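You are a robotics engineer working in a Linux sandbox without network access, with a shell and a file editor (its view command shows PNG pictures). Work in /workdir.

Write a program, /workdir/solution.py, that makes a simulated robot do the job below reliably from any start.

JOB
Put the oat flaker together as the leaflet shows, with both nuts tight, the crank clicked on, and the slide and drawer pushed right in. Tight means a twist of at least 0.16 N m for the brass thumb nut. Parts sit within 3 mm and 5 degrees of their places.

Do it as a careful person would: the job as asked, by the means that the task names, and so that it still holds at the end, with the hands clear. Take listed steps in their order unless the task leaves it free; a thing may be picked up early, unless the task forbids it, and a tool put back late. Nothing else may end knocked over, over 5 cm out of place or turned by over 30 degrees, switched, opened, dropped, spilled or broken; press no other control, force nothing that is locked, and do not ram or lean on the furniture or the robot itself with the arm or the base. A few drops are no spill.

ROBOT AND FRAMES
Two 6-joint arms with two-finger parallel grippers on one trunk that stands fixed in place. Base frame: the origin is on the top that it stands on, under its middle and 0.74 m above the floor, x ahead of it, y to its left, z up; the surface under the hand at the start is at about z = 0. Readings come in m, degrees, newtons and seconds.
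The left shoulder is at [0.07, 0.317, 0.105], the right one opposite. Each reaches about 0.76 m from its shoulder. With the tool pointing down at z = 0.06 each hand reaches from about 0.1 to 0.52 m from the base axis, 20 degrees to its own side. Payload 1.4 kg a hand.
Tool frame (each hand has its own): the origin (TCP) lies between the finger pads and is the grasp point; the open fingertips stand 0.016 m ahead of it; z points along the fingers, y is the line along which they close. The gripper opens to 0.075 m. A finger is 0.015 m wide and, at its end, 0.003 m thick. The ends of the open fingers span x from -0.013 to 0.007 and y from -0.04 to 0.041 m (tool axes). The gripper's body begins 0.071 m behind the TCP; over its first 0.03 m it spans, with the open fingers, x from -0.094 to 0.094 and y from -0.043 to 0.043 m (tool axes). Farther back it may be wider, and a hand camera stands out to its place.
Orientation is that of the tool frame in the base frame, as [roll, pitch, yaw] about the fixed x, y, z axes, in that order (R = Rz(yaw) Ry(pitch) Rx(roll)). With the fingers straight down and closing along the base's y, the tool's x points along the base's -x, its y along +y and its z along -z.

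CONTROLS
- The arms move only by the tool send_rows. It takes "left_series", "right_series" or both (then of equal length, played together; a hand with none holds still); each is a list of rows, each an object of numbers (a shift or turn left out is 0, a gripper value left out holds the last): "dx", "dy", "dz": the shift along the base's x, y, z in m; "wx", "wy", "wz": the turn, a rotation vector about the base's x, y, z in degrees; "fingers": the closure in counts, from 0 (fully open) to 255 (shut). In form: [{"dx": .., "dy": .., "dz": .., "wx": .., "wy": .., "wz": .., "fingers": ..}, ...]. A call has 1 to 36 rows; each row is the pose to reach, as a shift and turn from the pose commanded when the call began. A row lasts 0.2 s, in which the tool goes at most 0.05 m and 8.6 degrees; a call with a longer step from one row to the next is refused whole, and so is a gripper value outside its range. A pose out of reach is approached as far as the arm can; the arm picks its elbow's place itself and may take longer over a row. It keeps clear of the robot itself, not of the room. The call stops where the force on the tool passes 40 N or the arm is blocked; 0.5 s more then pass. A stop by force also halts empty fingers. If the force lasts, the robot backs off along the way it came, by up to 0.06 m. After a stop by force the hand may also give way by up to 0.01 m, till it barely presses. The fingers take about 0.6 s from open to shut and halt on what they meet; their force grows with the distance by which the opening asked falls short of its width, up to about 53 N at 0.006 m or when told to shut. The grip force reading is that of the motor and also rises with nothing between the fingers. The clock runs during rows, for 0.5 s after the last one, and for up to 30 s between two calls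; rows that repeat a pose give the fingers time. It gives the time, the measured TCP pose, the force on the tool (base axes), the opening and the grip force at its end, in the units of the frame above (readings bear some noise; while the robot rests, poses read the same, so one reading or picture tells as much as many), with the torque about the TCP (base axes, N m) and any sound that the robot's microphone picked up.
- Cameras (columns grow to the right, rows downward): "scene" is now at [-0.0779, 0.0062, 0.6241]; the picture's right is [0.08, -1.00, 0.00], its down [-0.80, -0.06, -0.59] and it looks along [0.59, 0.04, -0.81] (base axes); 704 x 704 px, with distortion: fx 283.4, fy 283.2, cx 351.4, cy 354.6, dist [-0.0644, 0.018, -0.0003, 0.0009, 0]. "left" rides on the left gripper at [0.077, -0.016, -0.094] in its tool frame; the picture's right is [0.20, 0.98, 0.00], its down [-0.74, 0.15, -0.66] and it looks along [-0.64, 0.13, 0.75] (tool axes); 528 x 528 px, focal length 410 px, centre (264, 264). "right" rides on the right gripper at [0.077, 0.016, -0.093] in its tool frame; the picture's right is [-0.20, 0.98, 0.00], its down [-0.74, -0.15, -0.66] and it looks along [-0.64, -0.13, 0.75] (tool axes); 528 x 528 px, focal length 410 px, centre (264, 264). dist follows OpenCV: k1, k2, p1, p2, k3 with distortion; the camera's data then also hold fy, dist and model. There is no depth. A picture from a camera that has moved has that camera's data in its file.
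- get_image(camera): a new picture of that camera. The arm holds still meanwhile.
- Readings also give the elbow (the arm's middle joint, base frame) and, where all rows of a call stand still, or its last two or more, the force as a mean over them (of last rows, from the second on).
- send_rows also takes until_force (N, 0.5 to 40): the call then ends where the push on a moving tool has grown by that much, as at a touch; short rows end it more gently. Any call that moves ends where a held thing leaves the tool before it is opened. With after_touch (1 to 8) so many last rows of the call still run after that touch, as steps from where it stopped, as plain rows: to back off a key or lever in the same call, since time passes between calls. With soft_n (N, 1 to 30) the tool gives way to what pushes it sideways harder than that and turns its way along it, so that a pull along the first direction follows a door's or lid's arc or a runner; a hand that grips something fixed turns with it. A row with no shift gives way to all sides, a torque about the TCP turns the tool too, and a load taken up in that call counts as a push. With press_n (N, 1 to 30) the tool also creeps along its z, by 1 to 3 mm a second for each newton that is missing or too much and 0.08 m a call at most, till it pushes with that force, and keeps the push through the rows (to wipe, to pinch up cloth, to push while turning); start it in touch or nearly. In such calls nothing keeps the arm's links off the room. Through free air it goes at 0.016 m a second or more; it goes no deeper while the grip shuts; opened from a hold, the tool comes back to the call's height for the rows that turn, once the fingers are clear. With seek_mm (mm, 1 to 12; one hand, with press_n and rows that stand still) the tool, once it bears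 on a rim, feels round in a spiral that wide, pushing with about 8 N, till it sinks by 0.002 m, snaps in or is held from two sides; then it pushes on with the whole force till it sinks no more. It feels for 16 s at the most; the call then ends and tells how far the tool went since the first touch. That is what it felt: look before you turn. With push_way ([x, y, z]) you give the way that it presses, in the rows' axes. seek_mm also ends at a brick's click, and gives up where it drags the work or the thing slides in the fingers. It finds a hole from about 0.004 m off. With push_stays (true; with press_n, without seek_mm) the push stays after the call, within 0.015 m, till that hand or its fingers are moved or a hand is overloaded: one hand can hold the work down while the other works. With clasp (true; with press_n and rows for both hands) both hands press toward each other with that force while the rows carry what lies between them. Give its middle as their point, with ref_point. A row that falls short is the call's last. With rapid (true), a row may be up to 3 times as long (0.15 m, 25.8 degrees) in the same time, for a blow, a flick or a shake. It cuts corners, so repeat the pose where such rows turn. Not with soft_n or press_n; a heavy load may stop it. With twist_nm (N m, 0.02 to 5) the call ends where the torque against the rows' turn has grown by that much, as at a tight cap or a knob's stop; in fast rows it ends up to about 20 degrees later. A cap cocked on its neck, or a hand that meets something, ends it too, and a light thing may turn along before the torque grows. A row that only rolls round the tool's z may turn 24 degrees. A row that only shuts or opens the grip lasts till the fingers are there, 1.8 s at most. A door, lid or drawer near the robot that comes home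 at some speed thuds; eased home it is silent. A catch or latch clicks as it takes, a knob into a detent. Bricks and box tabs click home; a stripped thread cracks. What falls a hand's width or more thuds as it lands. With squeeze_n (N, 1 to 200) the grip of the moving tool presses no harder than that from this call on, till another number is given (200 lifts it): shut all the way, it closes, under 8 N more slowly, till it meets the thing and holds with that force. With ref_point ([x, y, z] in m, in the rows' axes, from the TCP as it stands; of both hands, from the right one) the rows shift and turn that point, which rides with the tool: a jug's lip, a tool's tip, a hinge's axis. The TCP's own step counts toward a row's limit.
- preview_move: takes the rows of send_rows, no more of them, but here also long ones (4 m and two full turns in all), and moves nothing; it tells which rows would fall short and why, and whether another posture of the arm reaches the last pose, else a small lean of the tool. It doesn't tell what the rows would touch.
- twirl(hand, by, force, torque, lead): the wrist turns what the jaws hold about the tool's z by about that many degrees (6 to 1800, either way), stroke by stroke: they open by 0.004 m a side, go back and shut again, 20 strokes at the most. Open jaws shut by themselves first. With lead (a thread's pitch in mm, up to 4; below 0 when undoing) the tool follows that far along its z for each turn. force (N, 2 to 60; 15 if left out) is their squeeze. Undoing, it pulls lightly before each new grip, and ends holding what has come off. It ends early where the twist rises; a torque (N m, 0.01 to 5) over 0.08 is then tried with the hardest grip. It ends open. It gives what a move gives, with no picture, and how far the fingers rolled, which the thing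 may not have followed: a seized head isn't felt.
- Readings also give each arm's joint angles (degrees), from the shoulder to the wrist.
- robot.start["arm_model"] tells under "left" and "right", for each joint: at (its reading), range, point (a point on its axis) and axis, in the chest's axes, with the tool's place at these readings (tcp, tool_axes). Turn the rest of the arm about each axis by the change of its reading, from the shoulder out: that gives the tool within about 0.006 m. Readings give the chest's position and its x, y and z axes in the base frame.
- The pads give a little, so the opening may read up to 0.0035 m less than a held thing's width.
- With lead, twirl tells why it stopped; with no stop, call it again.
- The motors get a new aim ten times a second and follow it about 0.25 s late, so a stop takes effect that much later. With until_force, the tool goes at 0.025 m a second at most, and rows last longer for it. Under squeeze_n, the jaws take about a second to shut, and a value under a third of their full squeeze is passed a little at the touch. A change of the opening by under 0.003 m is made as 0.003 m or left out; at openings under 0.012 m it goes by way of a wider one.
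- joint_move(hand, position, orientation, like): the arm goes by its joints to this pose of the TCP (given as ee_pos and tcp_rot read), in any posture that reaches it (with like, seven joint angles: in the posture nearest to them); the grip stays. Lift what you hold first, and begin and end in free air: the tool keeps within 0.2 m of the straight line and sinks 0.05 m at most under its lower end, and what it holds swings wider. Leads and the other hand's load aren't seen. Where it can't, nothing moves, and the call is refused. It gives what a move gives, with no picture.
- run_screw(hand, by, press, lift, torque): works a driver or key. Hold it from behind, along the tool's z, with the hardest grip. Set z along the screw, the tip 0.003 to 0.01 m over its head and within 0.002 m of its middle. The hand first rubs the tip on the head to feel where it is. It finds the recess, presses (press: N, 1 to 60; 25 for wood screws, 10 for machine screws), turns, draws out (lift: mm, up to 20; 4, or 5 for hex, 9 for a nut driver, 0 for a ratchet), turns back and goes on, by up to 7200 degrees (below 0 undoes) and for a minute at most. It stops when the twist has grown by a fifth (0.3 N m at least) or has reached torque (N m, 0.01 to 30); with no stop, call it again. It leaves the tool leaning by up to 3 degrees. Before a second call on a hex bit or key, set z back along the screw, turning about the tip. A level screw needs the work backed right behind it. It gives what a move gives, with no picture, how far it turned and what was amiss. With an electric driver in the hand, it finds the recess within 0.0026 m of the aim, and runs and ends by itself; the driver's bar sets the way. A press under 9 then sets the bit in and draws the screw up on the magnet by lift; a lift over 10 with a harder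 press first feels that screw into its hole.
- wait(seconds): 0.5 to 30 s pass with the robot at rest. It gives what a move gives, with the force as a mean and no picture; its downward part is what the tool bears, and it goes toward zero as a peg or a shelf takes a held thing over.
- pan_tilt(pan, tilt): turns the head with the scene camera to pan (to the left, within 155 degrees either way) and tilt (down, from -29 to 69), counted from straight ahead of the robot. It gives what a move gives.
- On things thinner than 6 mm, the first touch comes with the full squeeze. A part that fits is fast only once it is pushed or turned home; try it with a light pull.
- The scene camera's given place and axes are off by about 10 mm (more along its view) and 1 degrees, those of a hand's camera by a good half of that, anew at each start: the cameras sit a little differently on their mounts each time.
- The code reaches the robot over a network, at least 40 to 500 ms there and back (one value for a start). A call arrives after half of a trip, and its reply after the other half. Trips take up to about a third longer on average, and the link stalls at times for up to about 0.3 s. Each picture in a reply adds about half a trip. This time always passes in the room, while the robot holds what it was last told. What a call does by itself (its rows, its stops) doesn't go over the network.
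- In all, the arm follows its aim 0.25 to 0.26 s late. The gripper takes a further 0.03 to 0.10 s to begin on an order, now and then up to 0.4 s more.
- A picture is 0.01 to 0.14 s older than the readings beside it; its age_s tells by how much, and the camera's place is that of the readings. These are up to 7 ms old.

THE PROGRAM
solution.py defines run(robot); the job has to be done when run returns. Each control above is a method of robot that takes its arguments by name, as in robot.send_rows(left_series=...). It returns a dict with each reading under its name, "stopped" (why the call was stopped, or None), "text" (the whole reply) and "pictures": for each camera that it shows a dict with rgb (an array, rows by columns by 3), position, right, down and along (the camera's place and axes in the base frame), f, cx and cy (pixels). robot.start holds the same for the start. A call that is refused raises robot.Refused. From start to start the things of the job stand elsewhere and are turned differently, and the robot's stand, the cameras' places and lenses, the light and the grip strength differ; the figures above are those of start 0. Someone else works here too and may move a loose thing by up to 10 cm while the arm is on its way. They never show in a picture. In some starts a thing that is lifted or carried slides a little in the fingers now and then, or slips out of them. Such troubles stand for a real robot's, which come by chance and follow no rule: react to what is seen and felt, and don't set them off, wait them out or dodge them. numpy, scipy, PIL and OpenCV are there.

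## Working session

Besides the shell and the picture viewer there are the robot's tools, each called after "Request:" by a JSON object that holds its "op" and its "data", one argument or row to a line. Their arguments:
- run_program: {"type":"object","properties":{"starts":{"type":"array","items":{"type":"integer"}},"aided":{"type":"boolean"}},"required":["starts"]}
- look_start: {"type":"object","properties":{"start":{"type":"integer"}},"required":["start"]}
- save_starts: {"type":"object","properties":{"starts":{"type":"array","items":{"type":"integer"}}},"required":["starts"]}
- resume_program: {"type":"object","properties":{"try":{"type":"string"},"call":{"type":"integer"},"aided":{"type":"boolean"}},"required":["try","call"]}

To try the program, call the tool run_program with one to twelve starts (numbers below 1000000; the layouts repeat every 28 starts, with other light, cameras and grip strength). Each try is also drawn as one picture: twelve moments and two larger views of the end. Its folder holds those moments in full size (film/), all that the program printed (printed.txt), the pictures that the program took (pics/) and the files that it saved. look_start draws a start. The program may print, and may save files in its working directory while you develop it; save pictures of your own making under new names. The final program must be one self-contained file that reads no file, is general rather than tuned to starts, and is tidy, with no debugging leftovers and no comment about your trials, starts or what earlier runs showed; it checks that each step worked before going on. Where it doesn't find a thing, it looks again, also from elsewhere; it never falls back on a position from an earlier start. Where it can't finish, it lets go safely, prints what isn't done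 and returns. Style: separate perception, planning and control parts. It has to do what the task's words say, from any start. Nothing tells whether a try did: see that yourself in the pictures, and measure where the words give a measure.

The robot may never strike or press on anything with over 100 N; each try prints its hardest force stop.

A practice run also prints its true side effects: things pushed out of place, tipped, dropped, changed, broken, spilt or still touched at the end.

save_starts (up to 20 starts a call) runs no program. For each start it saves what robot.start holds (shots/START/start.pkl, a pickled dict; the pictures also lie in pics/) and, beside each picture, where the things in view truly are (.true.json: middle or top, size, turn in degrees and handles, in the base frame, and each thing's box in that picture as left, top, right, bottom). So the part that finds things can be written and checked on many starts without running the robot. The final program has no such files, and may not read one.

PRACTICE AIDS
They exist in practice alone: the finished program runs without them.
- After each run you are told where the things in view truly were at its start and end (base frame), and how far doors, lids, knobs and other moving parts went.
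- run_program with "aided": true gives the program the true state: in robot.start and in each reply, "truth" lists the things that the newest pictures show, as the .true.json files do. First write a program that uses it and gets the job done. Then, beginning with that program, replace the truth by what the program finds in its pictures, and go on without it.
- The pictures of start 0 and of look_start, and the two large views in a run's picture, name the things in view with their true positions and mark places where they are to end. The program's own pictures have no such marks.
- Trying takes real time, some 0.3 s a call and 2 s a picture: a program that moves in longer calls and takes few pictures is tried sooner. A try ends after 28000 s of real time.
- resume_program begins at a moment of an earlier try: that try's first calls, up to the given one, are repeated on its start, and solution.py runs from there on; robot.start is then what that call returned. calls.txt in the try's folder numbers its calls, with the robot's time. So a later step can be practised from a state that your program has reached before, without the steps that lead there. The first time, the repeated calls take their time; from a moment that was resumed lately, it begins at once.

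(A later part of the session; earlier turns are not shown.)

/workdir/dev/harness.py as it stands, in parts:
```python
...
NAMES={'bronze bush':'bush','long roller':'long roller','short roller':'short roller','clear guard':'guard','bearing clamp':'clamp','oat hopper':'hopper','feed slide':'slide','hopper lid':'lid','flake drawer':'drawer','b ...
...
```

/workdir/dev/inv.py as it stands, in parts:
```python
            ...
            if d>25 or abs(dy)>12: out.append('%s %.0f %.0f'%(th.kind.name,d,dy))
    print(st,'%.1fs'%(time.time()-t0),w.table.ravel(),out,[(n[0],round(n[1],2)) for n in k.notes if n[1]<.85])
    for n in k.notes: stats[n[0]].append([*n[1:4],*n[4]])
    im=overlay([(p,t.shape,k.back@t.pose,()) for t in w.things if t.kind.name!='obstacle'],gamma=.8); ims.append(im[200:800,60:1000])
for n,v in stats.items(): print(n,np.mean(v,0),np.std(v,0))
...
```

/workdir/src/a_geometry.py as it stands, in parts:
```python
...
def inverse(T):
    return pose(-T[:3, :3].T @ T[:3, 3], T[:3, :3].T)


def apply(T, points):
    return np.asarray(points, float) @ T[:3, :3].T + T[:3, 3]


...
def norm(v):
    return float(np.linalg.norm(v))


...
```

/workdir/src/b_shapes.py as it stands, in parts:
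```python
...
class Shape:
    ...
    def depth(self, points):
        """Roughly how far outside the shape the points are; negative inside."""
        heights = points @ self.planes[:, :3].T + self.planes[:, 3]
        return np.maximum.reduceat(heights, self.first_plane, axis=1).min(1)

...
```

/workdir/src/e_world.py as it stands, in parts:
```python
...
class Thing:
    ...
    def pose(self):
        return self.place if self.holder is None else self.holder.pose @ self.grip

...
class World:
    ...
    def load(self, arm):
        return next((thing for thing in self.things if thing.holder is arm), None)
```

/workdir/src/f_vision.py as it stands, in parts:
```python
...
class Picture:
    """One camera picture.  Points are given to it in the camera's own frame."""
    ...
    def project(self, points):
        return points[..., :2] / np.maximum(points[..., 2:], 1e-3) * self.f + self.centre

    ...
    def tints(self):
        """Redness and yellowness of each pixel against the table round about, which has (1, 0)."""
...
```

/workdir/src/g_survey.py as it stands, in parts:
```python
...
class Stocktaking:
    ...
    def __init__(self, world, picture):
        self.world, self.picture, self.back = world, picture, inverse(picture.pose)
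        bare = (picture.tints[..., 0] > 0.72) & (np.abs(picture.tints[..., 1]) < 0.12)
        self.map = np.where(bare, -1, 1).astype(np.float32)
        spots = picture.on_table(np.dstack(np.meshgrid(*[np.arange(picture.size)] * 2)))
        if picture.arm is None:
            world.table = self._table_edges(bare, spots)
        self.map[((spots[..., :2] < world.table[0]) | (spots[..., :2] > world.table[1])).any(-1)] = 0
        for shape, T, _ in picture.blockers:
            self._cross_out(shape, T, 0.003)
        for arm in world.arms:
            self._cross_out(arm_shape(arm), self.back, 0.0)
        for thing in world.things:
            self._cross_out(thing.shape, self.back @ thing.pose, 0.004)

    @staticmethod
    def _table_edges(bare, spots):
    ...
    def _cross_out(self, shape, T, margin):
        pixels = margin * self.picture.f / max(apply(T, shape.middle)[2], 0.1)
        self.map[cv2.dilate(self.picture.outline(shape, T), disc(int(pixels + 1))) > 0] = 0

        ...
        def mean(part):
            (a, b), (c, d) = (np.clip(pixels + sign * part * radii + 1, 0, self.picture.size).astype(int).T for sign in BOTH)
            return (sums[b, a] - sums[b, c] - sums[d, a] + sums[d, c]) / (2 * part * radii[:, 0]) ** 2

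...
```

View /workdir/view/a.png

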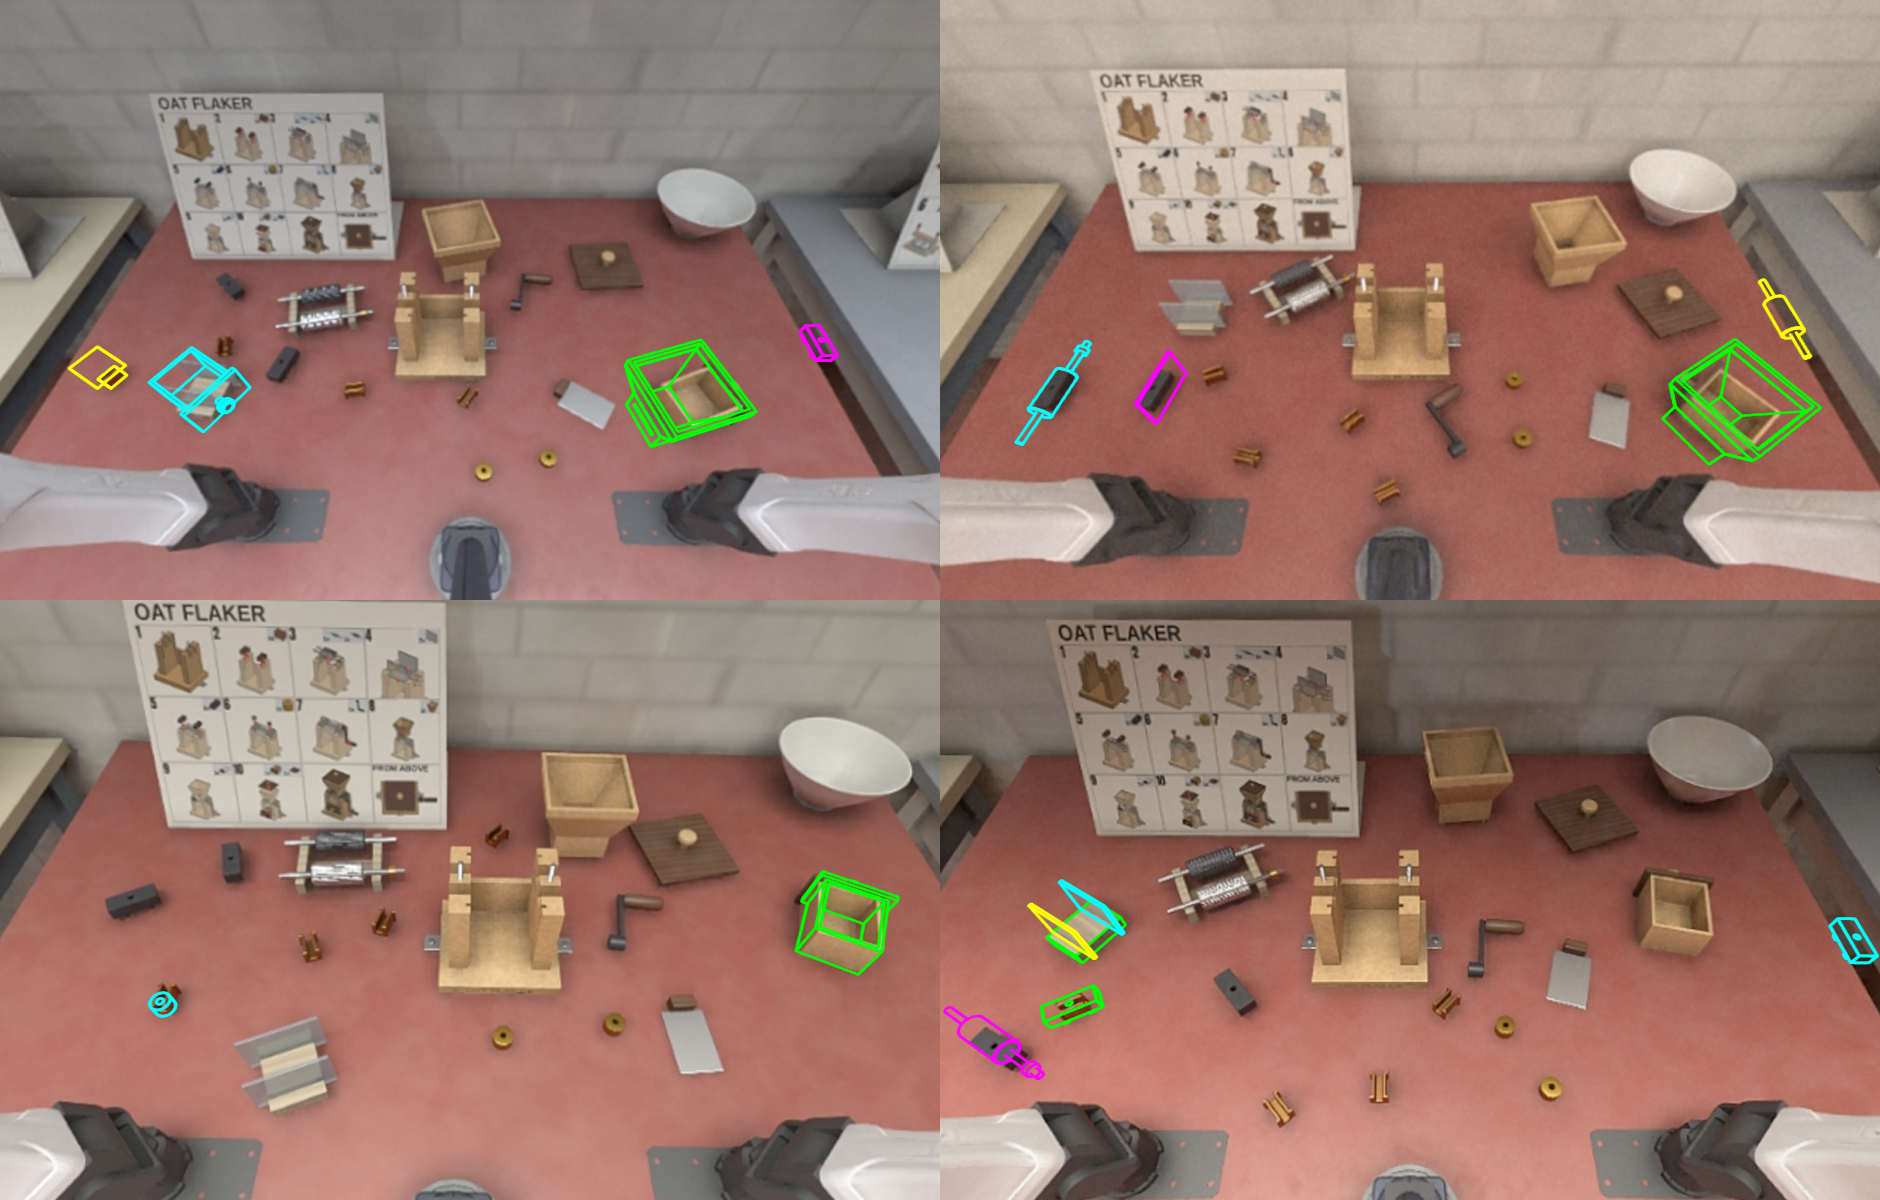

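```bash
cd /workdir && python - <<'EOF'
p='/workdir/src/g_survey.py'; s=open(p).read()
s=s.replace('''        for thing in world.things:
            self._cross_out(thing.shape, self.back @ thing.pose, 0.004)
''','''        for thing in world.things:
            if thing.shape.depth(apply(inverse(thing.pose), picture.pose[None, :3, 3]))[0] > 0.02:
                self._cross_out(thing.shape, self.back @ thing.pose, 0.004)
''')
open(p,'w').write(s)
p='/workdir/dev/inv.py'; s=open(p).read()
s=s.replace("w.table.ravel(),out,[(n[0],round(n[1],2)) for n in k.notes if n[1]<.85])","'; '.join(out)[:200],'|',' '.join('%s %.2f'%n[:2] for n in k.notes if n[1]<.85)[:150])").replace("ims.append(im[200:800,60:1000])","ims.append(cv2.resize(im[200:800,60:1000],None,fx=.8,fy=.8,interpolation=cv2.INTER_AREA))")
open(p,'w').write(s)
EOF
python dev/inv.py
```

```text
0 4.4s bush 166 -40; long roller 10 90; short roller 10 90; nut 102 7 | leaflet 0.85 bowl 0.80
13 4.2s bush 29 -2; bush 26 1; long roller 30 90; short roller 30 90; clamp 29 1; clamp 33 1; hopper 23 -180; lid 577 15; drawer 269 80; nut 80 -1 | leaflet 0.53 bowl 0.73 crank 0.68
16 4.5s bush 371 23; bush 436 -17; bush 394 -24; bush 689 34; long roller 248 79; short roller 255 79; guard 93 -28; clamp 201 -14; guard 139 -28; clamp 283 -50; hopper 295 -68; slide 688 137; lid 548 1; draw | leaflet 0.61 frame 0.67 hopper 0.68 bowl 0.81 lid 0.80 roller rest 0.57 guard block 0.54 guard 0.56 slide 0.55 clamp 0.77 clamp 0.63 crank 0.51 nut 0.
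17 4.5s bush 144 -35; long roller 74 -89; short roller 53 -89; nut 101 -1 | leaflet 0.81 bowl 0.74
2 4.5s bush 230 24; long roller 14 88; short roller 13 88; clamp 25 -2; nut 333 -1; nut 345 1 | leaflet 0.52 bowl 0.81 crank 0.71 nut 0.60
21 4.4s long roller 13 89; short roller 15 89; hopper 17 178; crank 10 -91 | leaflet 0.56 bush 0.65
25 4.6s bush 118 -38; bush 402 64; long roller 8 91; short roller 7 -89; hopper 5 -171; nut 280 -1; nut 305 7 | leaflet 0.78 bowl 0.74
4 4.5s bush 27 -3; bush 139 71; long roller 26 89; short roller 25 89; clamp 28 -1; clamp 32 -2; nut 103 3; nut 163 1 | leaflet 0.76 bowl 0.72 crank 0.52
7 4.5s bush 166 9; bush 115 8; long roller 67 -87; short roller 60 -87; nut 346 -3; nut 349 -2 | leaflet 0.80 bowl 0.72
9 4.6s bush 314 28; long roller 68 -90; short roller 58 90; clamp 313 -16 | leaflet 0.69 bowl 0.75 clamp 0.80 bush 0.75
leaflet [ 0.69  0.33  0.53  0.23 -0.01] [0.12 0.04 0.17 0.1  0.06]
frame [1.31 0.81 0.71 0.47 0.21] [0.22 0.14 0.13 0.09 0.07]
hopper [1.19 0.73 0.68 0.56 0.24] [0.24 0.13 0.15 0.05 0.01]
bowl [ 0.77  0.29  0.68  0.2  -0.06] [0.05 0.05 0.11 0.05 0.  ]
drawer [1.34 0.85 0.71 0.54 0.2 ] [0.19 0.09 0.17 0.1  0.09]
lid [1.21 0.74 0.66 0.54 0.09] [0.19 0.18 0.06 0.13 0.07]
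roller rest [ 1.19  0.73  0.66  0.25 -0.03] [0.22 0.15 0.12 0.04 0.01]
guard block [ 1.31  0.83  0.71  0.24 -0.02] [0.26 0.2  0.09 0.05 0.03]
slide [ 1.38  0.8   0.83  0.21 -0.05] [0.28 0.19 0.14 0.04 0.01]
clamp [ 1.28  0.73  0.79  0.38 -0.03] [0.24 0.14 0.15 0.23 0.18]
crank [ 0.96  0.53  0.61  0.42 -0.02] [0.3  0.2  0.17 0.13 0.02]
nut [1.15 0.66 0.7  0.83 0.35] [0.24 0.17 0.11 0.31 0.22]
bush [1.17 0.7  0.65 0.94 0.36] [0.23 0.16 0.13 0.26 0.14]
guard [ 0.71  0.39  0.4   0.23 -0.11] [0.15 0.06 0.1  0.03 0.  ]
```

View /workdir/view/a.png

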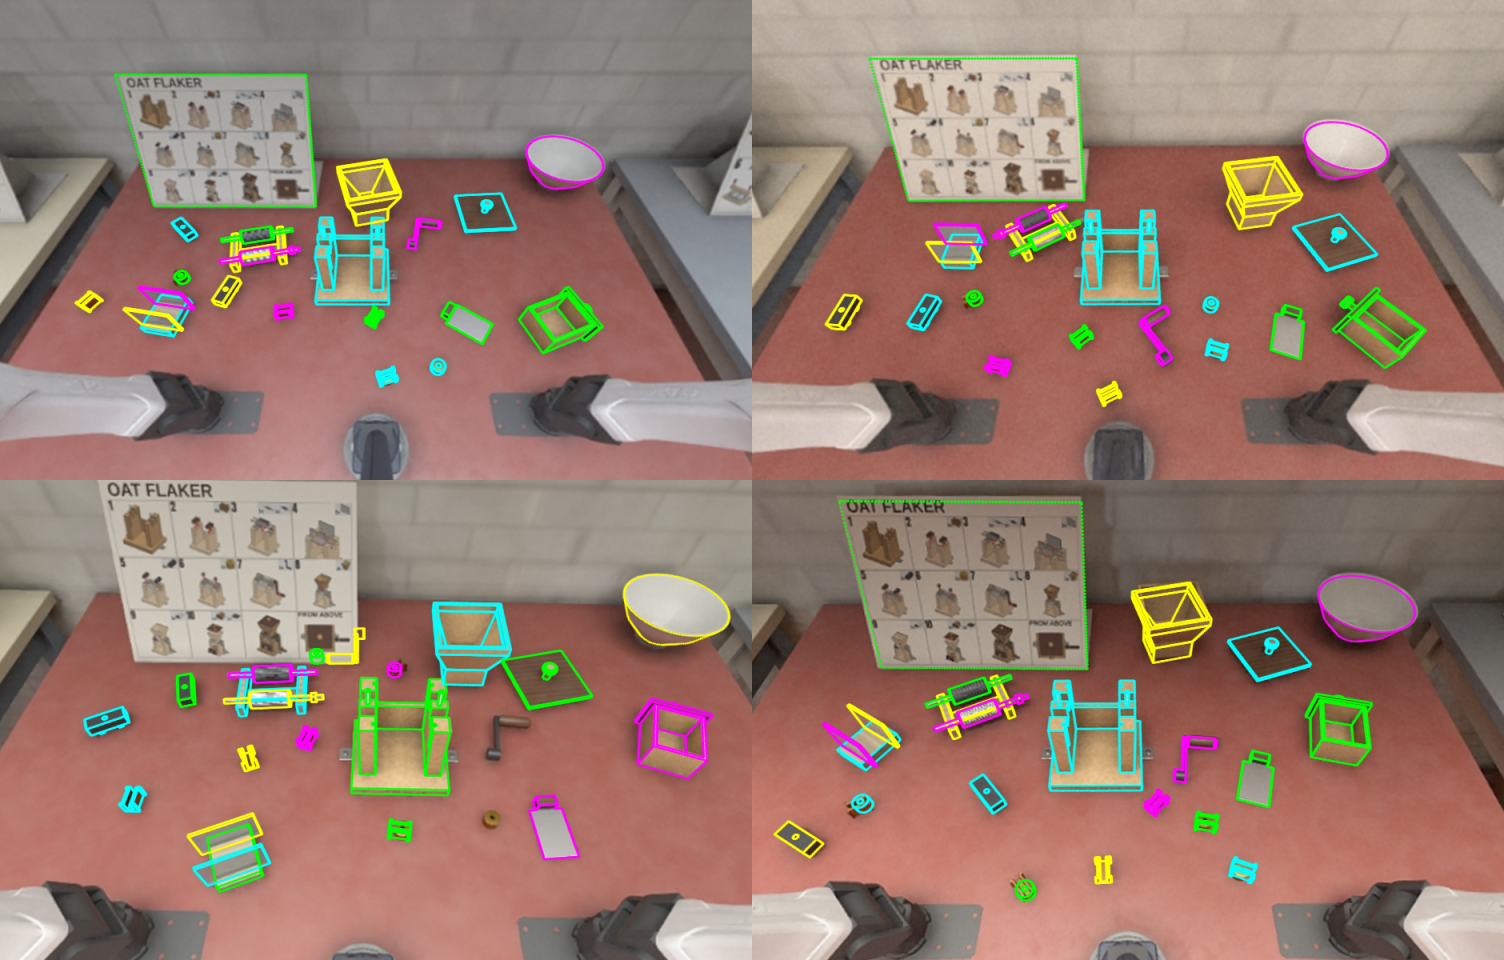

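```bash
cd /workdir && cat > /tmp/t.py <<'EOF'
import os; os.chdir('/tmp')
exec(open('/workdir/dev/harness.py').read())
S=collections.defaultdict(list)
for D in sorted(glob.glob('/workdir/runs/014_*')):
    r=pickle.load(open(D+'/scene.pkl','rb'))[2]; p=Picture(r['pictures']['scene'])
    bare=(p.tints[...,0]>.72)&(np.abs(p.tints[...,1])<.12); L,n=ndimage.label(~bare); 
    cs=np.array(ndimage.center_of_mass(~bare,L,range(1,n+1)))[:,::-1]; ar=np.bincount(L.ravel())[1:]
    for t in r['truth']:
        if NAMES.get(t['name']) in('nut','bush','clamp','crank'):
            px=p.project(apply(inverse(p.pose),t['centre'])); d=np.linalg.norm(cs-px,axis=1)+1000*(ar<40); i=np.argmin(d)
            if d[i]<14 and ar[i]<900: S[NAMES[t['name']]].append(np.median(p.tints[L==i+1],0))
    if D.endswith('16'):
        im=p.rgb.copy(); im[bare]=[0,0,160]; cv2.imwrite('/workdir/view/a.png',np.hstack([im,p.rgb])[150:600,:,::-1])
for k,v in S.items(): v=np.array(v); print(k,len(v),v.mean(0),v.std(0),v.min(0),v.max(0), np.percentile(v[:,0]-v[:,1],[0,50,100]))
EOF
python /tmp/t.py
```

```text
bush 33 [1.04 0.35] [0.11 0.03] [0.86 0.29] [1.25 0.4 ] [0.55 0.66 0.92]
clamp 20 [ 0.22 -0.11] [0.07 0.01] [ 0.11 -0.13] [ 0.35 -0.09] [0.22 0.31 0.47]
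nut 20 [0.75 0.56] [0.05 0.04] [0.64 0.48] [0.86 0.62] [0.12 0.17 0.31]
crank 1 [ 0.52 -0.05] [0. 0.] [ 0.52 -0.05] [ 0.52 -0.05] [0.57 0.57 0.57][ WARN:0@1.385] global loadsave.cpp:1063 imwrite_ Unsupported depth image for selected encoder is fallbacked to CV_8U.
```

View /workdir/view/a.png

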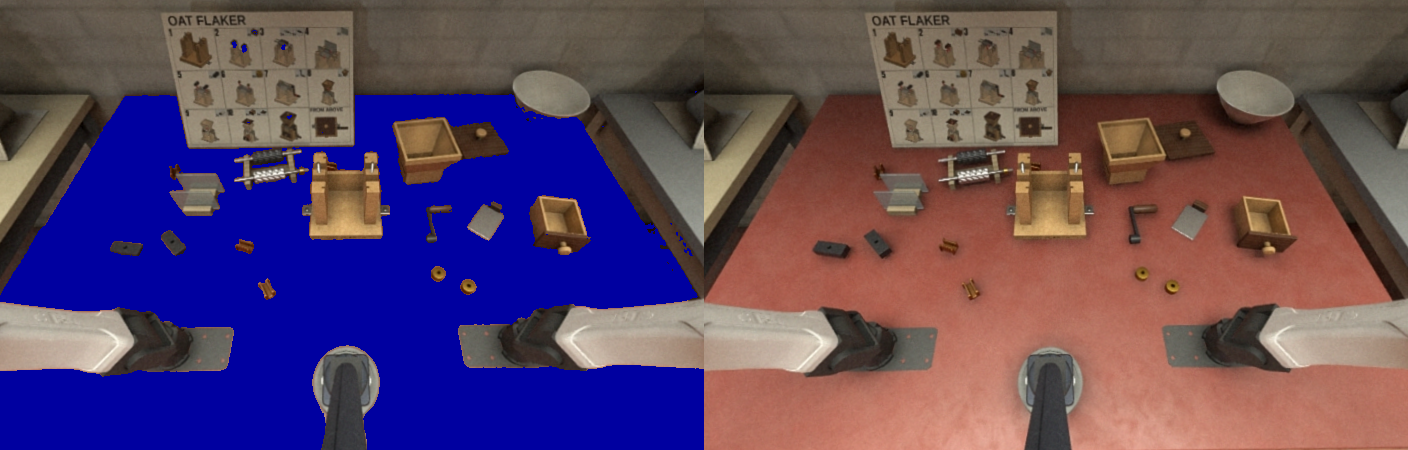

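```bash
cd /workdir && wc -l src/*.py dev/*.py
```

```text
    90 src/a_geometry.py
   127 src/b_shapes.py
   141 src/c_parts.py
    81 src/d_kinematics.py
   144 src/e_world.py
   233 src/f_vision.py
   190 src/g_perception.py
   132 src/g_survey.py
   294 src/h_planning.py
   124 src/i_control.py
   161 src/j_skills.py
    31 dev/basic.py
    29 dev/calrun.py
    16 dev/crop.py
    17 dev/exp1.py
    40 dev/exp2.py
    10 dev/exp3.py
    91 dev/fitlab.py
    63 dev/harness.py
    23 dev/inv.py
    42 dev/kin.py
    62 dev/lab.py
    14 dev/ov.py
    45 dev/scale.py
    23 dev/scale2.py
    22 dev/seg.py
    14 dev/sheet.py
    40 dev/survey.py
     9 dev/tri.py
  2308 total
```

```bash
cd /workdir && cat src/a_geometry.py src/b_shapes.py
```

```text
import collections
import functools
import itertools

import cv2
import numpy as np
from scipy import ndimage
from scipy.optimize import least_squares
from scipy.sparse.csgraph import dijkstra
from scipy.spatial import ConvexHull, cKDTree
from scipy.spatial.transform import Rotation

# =====================================================================================
# Geometry.  Poses are 4x4 matrices, lengths are metres and angles are degrees.
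# =====================================================================================

MM = 0.001
X, Y, Z = np.eye(3)


def pose(position=(0, 0, 0), rotation=None):
    T = np.eye(4)
    T[:3, 3] = position
    if rotation is not None:
        T[:3, :3] = rotation
    return T


def shift(x=0.0, y=0.0, z=0.0):
    return pose((x, y, z))


def turn(axis, degrees):
    return pose(rotation=cv2.Rodrigues(np.asarray(axis, float) * np.radians(degrees))[0])


def flat_pose(x, y, yaw, z=0.0):
    return shift(x, y, z) @ turn(Z, yaw)


def inverse(T):
    return pose(-T[:3, :3].T @ T[:3, 3], T[:3, :3].T)


def apply(T, points):
    return np.asarray(points, float) @ T[:3, :3].T + T[:3, 3]


def yaw_of(T):
    return np.degrees(np.arctan2(T[1, 0], T[0, 0]))


def wrap(angle, period=360.0):
    return (angle + period / 2) % period - period / 2


def norm(v):
    return float(np.linalg.norm(v))


def unit(v):
    return np.asarray(v, float) / max(norm(v), 1e-12)


def rotation_vector(R):
    return np.degrees(Rotation.from_matrix(R[:3, :3]).as_rotvec())


def difference(A, B):
    """Shift and rotation vector that take pose A to pose B, in the axes they are given in."""
    return np.r_[B[:3, 3] - A[:3, 3], rotation_vector(B[:3, :3] @ A[:3, :3].T)]


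def displaced(T, step):
    """Pose T after a shift and a turn about its own origin, as given by difference()."""
    return pose(T[:3, 3] + step[:3], turn(step[3:], 1.0)[:3, :3] @ T[:3, :3])


def lifted(T, height):
    return shift(z=height) @ T


def between(A, B, step=0.01, step_angle=3.0):
    """Poses on the straight way from A to B, without A."""
    d = difference(A, B)
    n = max(1, int(np.ceil(max(norm(d[:3]) / step, norm(d[3:]) / step_angle))))
    return [displaced(A, d * i / n) for i in range(1, n + 1)]


FINGERS_DOWN = turn(Y, 180)
# =====================================================================================
# Shapes: unions of convex solids, with the points on their edges that a camera can see
# =====================================================================================


class Solid:
    """Convex hull of points given in millimetres.  Shallow creases count only as outlines."""

    def __init__(self, points, weight=1.0):
        self.points = np.array(points, float) * MM
        self.weight = weight
        hull = ConvexHull(self.points)
        self.planes = hull.equations[np.unique(np.round(hull.equations, 7), axis=0, return_index=True)[1]]
        self.edges = []
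        for i, (corners, neighbours) in enumerate(zip(hull.simplices, hull.neighbors)):
            for k, j in enumerate(neighbours):
                normals = hull.equations[[i, j], :3]
                if i < j and normals[0] @ normals[1] < 0.99999:
                    self.edges.append((*self.points[np.delete(corners, k)], *normals))


def block(xs, ys, zs, weight=1.0):
    return Solid(list(itertools.product(xs, ys, zs)), weight)


def ring(axis, middle, radius, level, sides=28):
    """Corners of a circle around a line along the given axis (0, 1 or 2)."""
    angles = np.arange(sides) * 2 * np.pi / sides
    flat = np.array(middle) + radius * np.stack([np.cos(angles), np.sin(angles)], 1)
    return np.insert(flat, axis, level, axis=1)


def lathed(axis, middle, profile, weight=1.0, sides=28):
    """Solid of revolution; the profile lists (place along the axis, radius)."""
    return Solid(np.vstack([ring(axis, middle, radius, level, sides) for level, radius in profile]), weight)


def rod(axis, middle, radius, ends, weight=1.0, sides=28):
    return lathed(axis, middle, [(end, radius) for end in ends], weight, sides)


class Shape:
    """Solids, plus lines drawn on them, sampled into edge points."""

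    def __init__(self, solids, lines=(), spacing=0.002, clear=False):
        self.solids, self.clear = solids, clear
        corners = np.vstack([s.points for s in solids])
        self.low, self.high = corners.min(0), corners.max(0)
        self.middle = (self.low + self.high) / 2
        self.radius = np.linalg.norm(corners - self.middle, axis=1).max()
        self.planes = np.vstack([s.planes for s in solids])
        self.first_plane = np.cumsum([0] + [len(s.planes) for s in solids[:-1]])
        self.boxes = np.array([(s.points.min(0), s.points.max(0)) for s in solids])
        self.corners = corners
        edges = [(*edge, s.weight) for s in solids for edge in s.edges if s.weight > 0]
        for line in lines:
            line = np.array(line, float) * MM
            edges += [(a, b, 0 * X, 0 * X, 1.0) for a, b in zip(line, line[1:])]
        rows = []
        for a, b, n1, n2, weight in edges:
            n = max(1, int(round(norm(b - a) / spacing)))
            share = weight * min(1.0, norm(b - a) / n / spacing)
            rows += [np.r_[a + (b - a) * (i + 0.5) / n, unit(b - a), n1, n2, share] for i in range(n)]
        rows = np.array(rows).reshape(-1, 13)
        rows = rows[self._on_crease(rows[:, :3], rows[:, 3:6], rows[:, 6:9], rows[:, 9:12])]
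        self.points, self.tangents, self.weights = rows[:, :3], rows[:, 3:6], rows[:, 12]
        self.normals = rows[:, 6:12].reshape(-1, 2, 3)
        self.smooth = (self.normals[:, 0] * self.normals[:, 1]).sum(1) > 0.92

    def depth(self, points):
        """Roughly how far outside the shape the points are; negative inside."""
        heights = points @ self.planes[:, :3].T + self.planes[:, 3]
        return np.maximum.reduceat(heights, self.first_plane, axis=1).min(1)

    def distance(self, points):
        """Like depth, but close to the true distance off edges and corners too."""
        heights = np.maximum.reduceat(points @ self.planes[:, :3].T + self.planes[:, 3], self.first_plane, axis=1)
        beyond = np.maximum(np.maximum(self.boxes[:, 0] - points[:, None], points[:, None] - self.boxes[:, 1]), 0)
        return np.where(heights > 0, np.maximum(heights, np.sqrt((beyond * beyond).sum(2))), heights).min(1)

    def spheres(self):
        """Rows of x, y, z, radius that stand for the shape when it is carried."""
        points = np.vstack([self.corners, self.points])
        cells = np.round(points / np.clip(self.radius / 5, 0.008, 0.018))
        points = points[np.unique(cells, axis=0, return_index=True)[1]]
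        return np.c_[points, np.zeros(len(points))]

    def _on_crease(self, points, tangents, n1, n2):
        """Drops the edge points that are buried, or that lie on a flat joint of two solids."""
        if len(points) == 0:
            return np.zeros(0, bool)
        across = np.cross(tangents, n1)
        angles = (np.arange(24) + 0.37) * np.pi / 12
        filled = sum(self.depth(points + 5e-5 * (np.cos(a) * n1 + np.sin(a) * across)) < 0 for a in angles)
        shallow = (n1 * n2).sum(1) > 0.92
        return (filled < 24) & ((filled != 12) | shallow) | (np.abs(n1).sum(1) == 0)

    def hides(self, eye, points, grow=0.0):
        """Which of the points are behind the shape as seen from the eye, both in its own frame."""
        rays = points - eye
        length = np.linalg.norm(rays, axis=1)
        to_middle = self.middle - eye
        along = rays @ to_middle / length
        near = (to_middle @ to_middle - along ** 2 < (self.radius + grow) ** 2) & (length > along - self.radius)
        hidden = np.zeros(len(points), bool)
        if near.any():
            height = self.planes[:, :3] @ eye + self.planes[:, 3] - grow + 4e-5
            slope = (rays[near] / length[near, None]) @ self.planes[:, :3].T
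            reach = -height / np.where(np.abs(slope) < 1e-9, 1e-9, slope)
            enter = np.maximum.reduceat(np.where(slope <= -1e-9, reach, 0), self.first_plane, axis=1)
            leave = np.minimum.reduceat(np.where(slope > -1e-9, reach, 9), self.first_plane, axis=1)
            hidden[near] = ((enter < leave) & (enter < length[near, None] - 3e-4)).any(1)
        return hidden

    def seen_from(self, eye):
        """Indices of the edge points that the shape itself leaves visible from the eye."""
        facing = np.einsum("nkj,nj->nk", self.normals, eye - self.points) > 0
        drawn = ~self.normals.any(axis=(1, 2))
        index = np.flatnonzero(np.where(self.smooth, facing[:, 0] != facing[:, 1], facing.any(1) | drawn))
        return index[~self.hides(eye, self.points[index])]


def merged(members):
    """One shape out of pairs of a shape and its pose."""
    return Shape([Solid(apply(T, solid.points) / MM, solid.weight) for shape, T in members for solid in shape.solids],
                 spacing=0.003)
```

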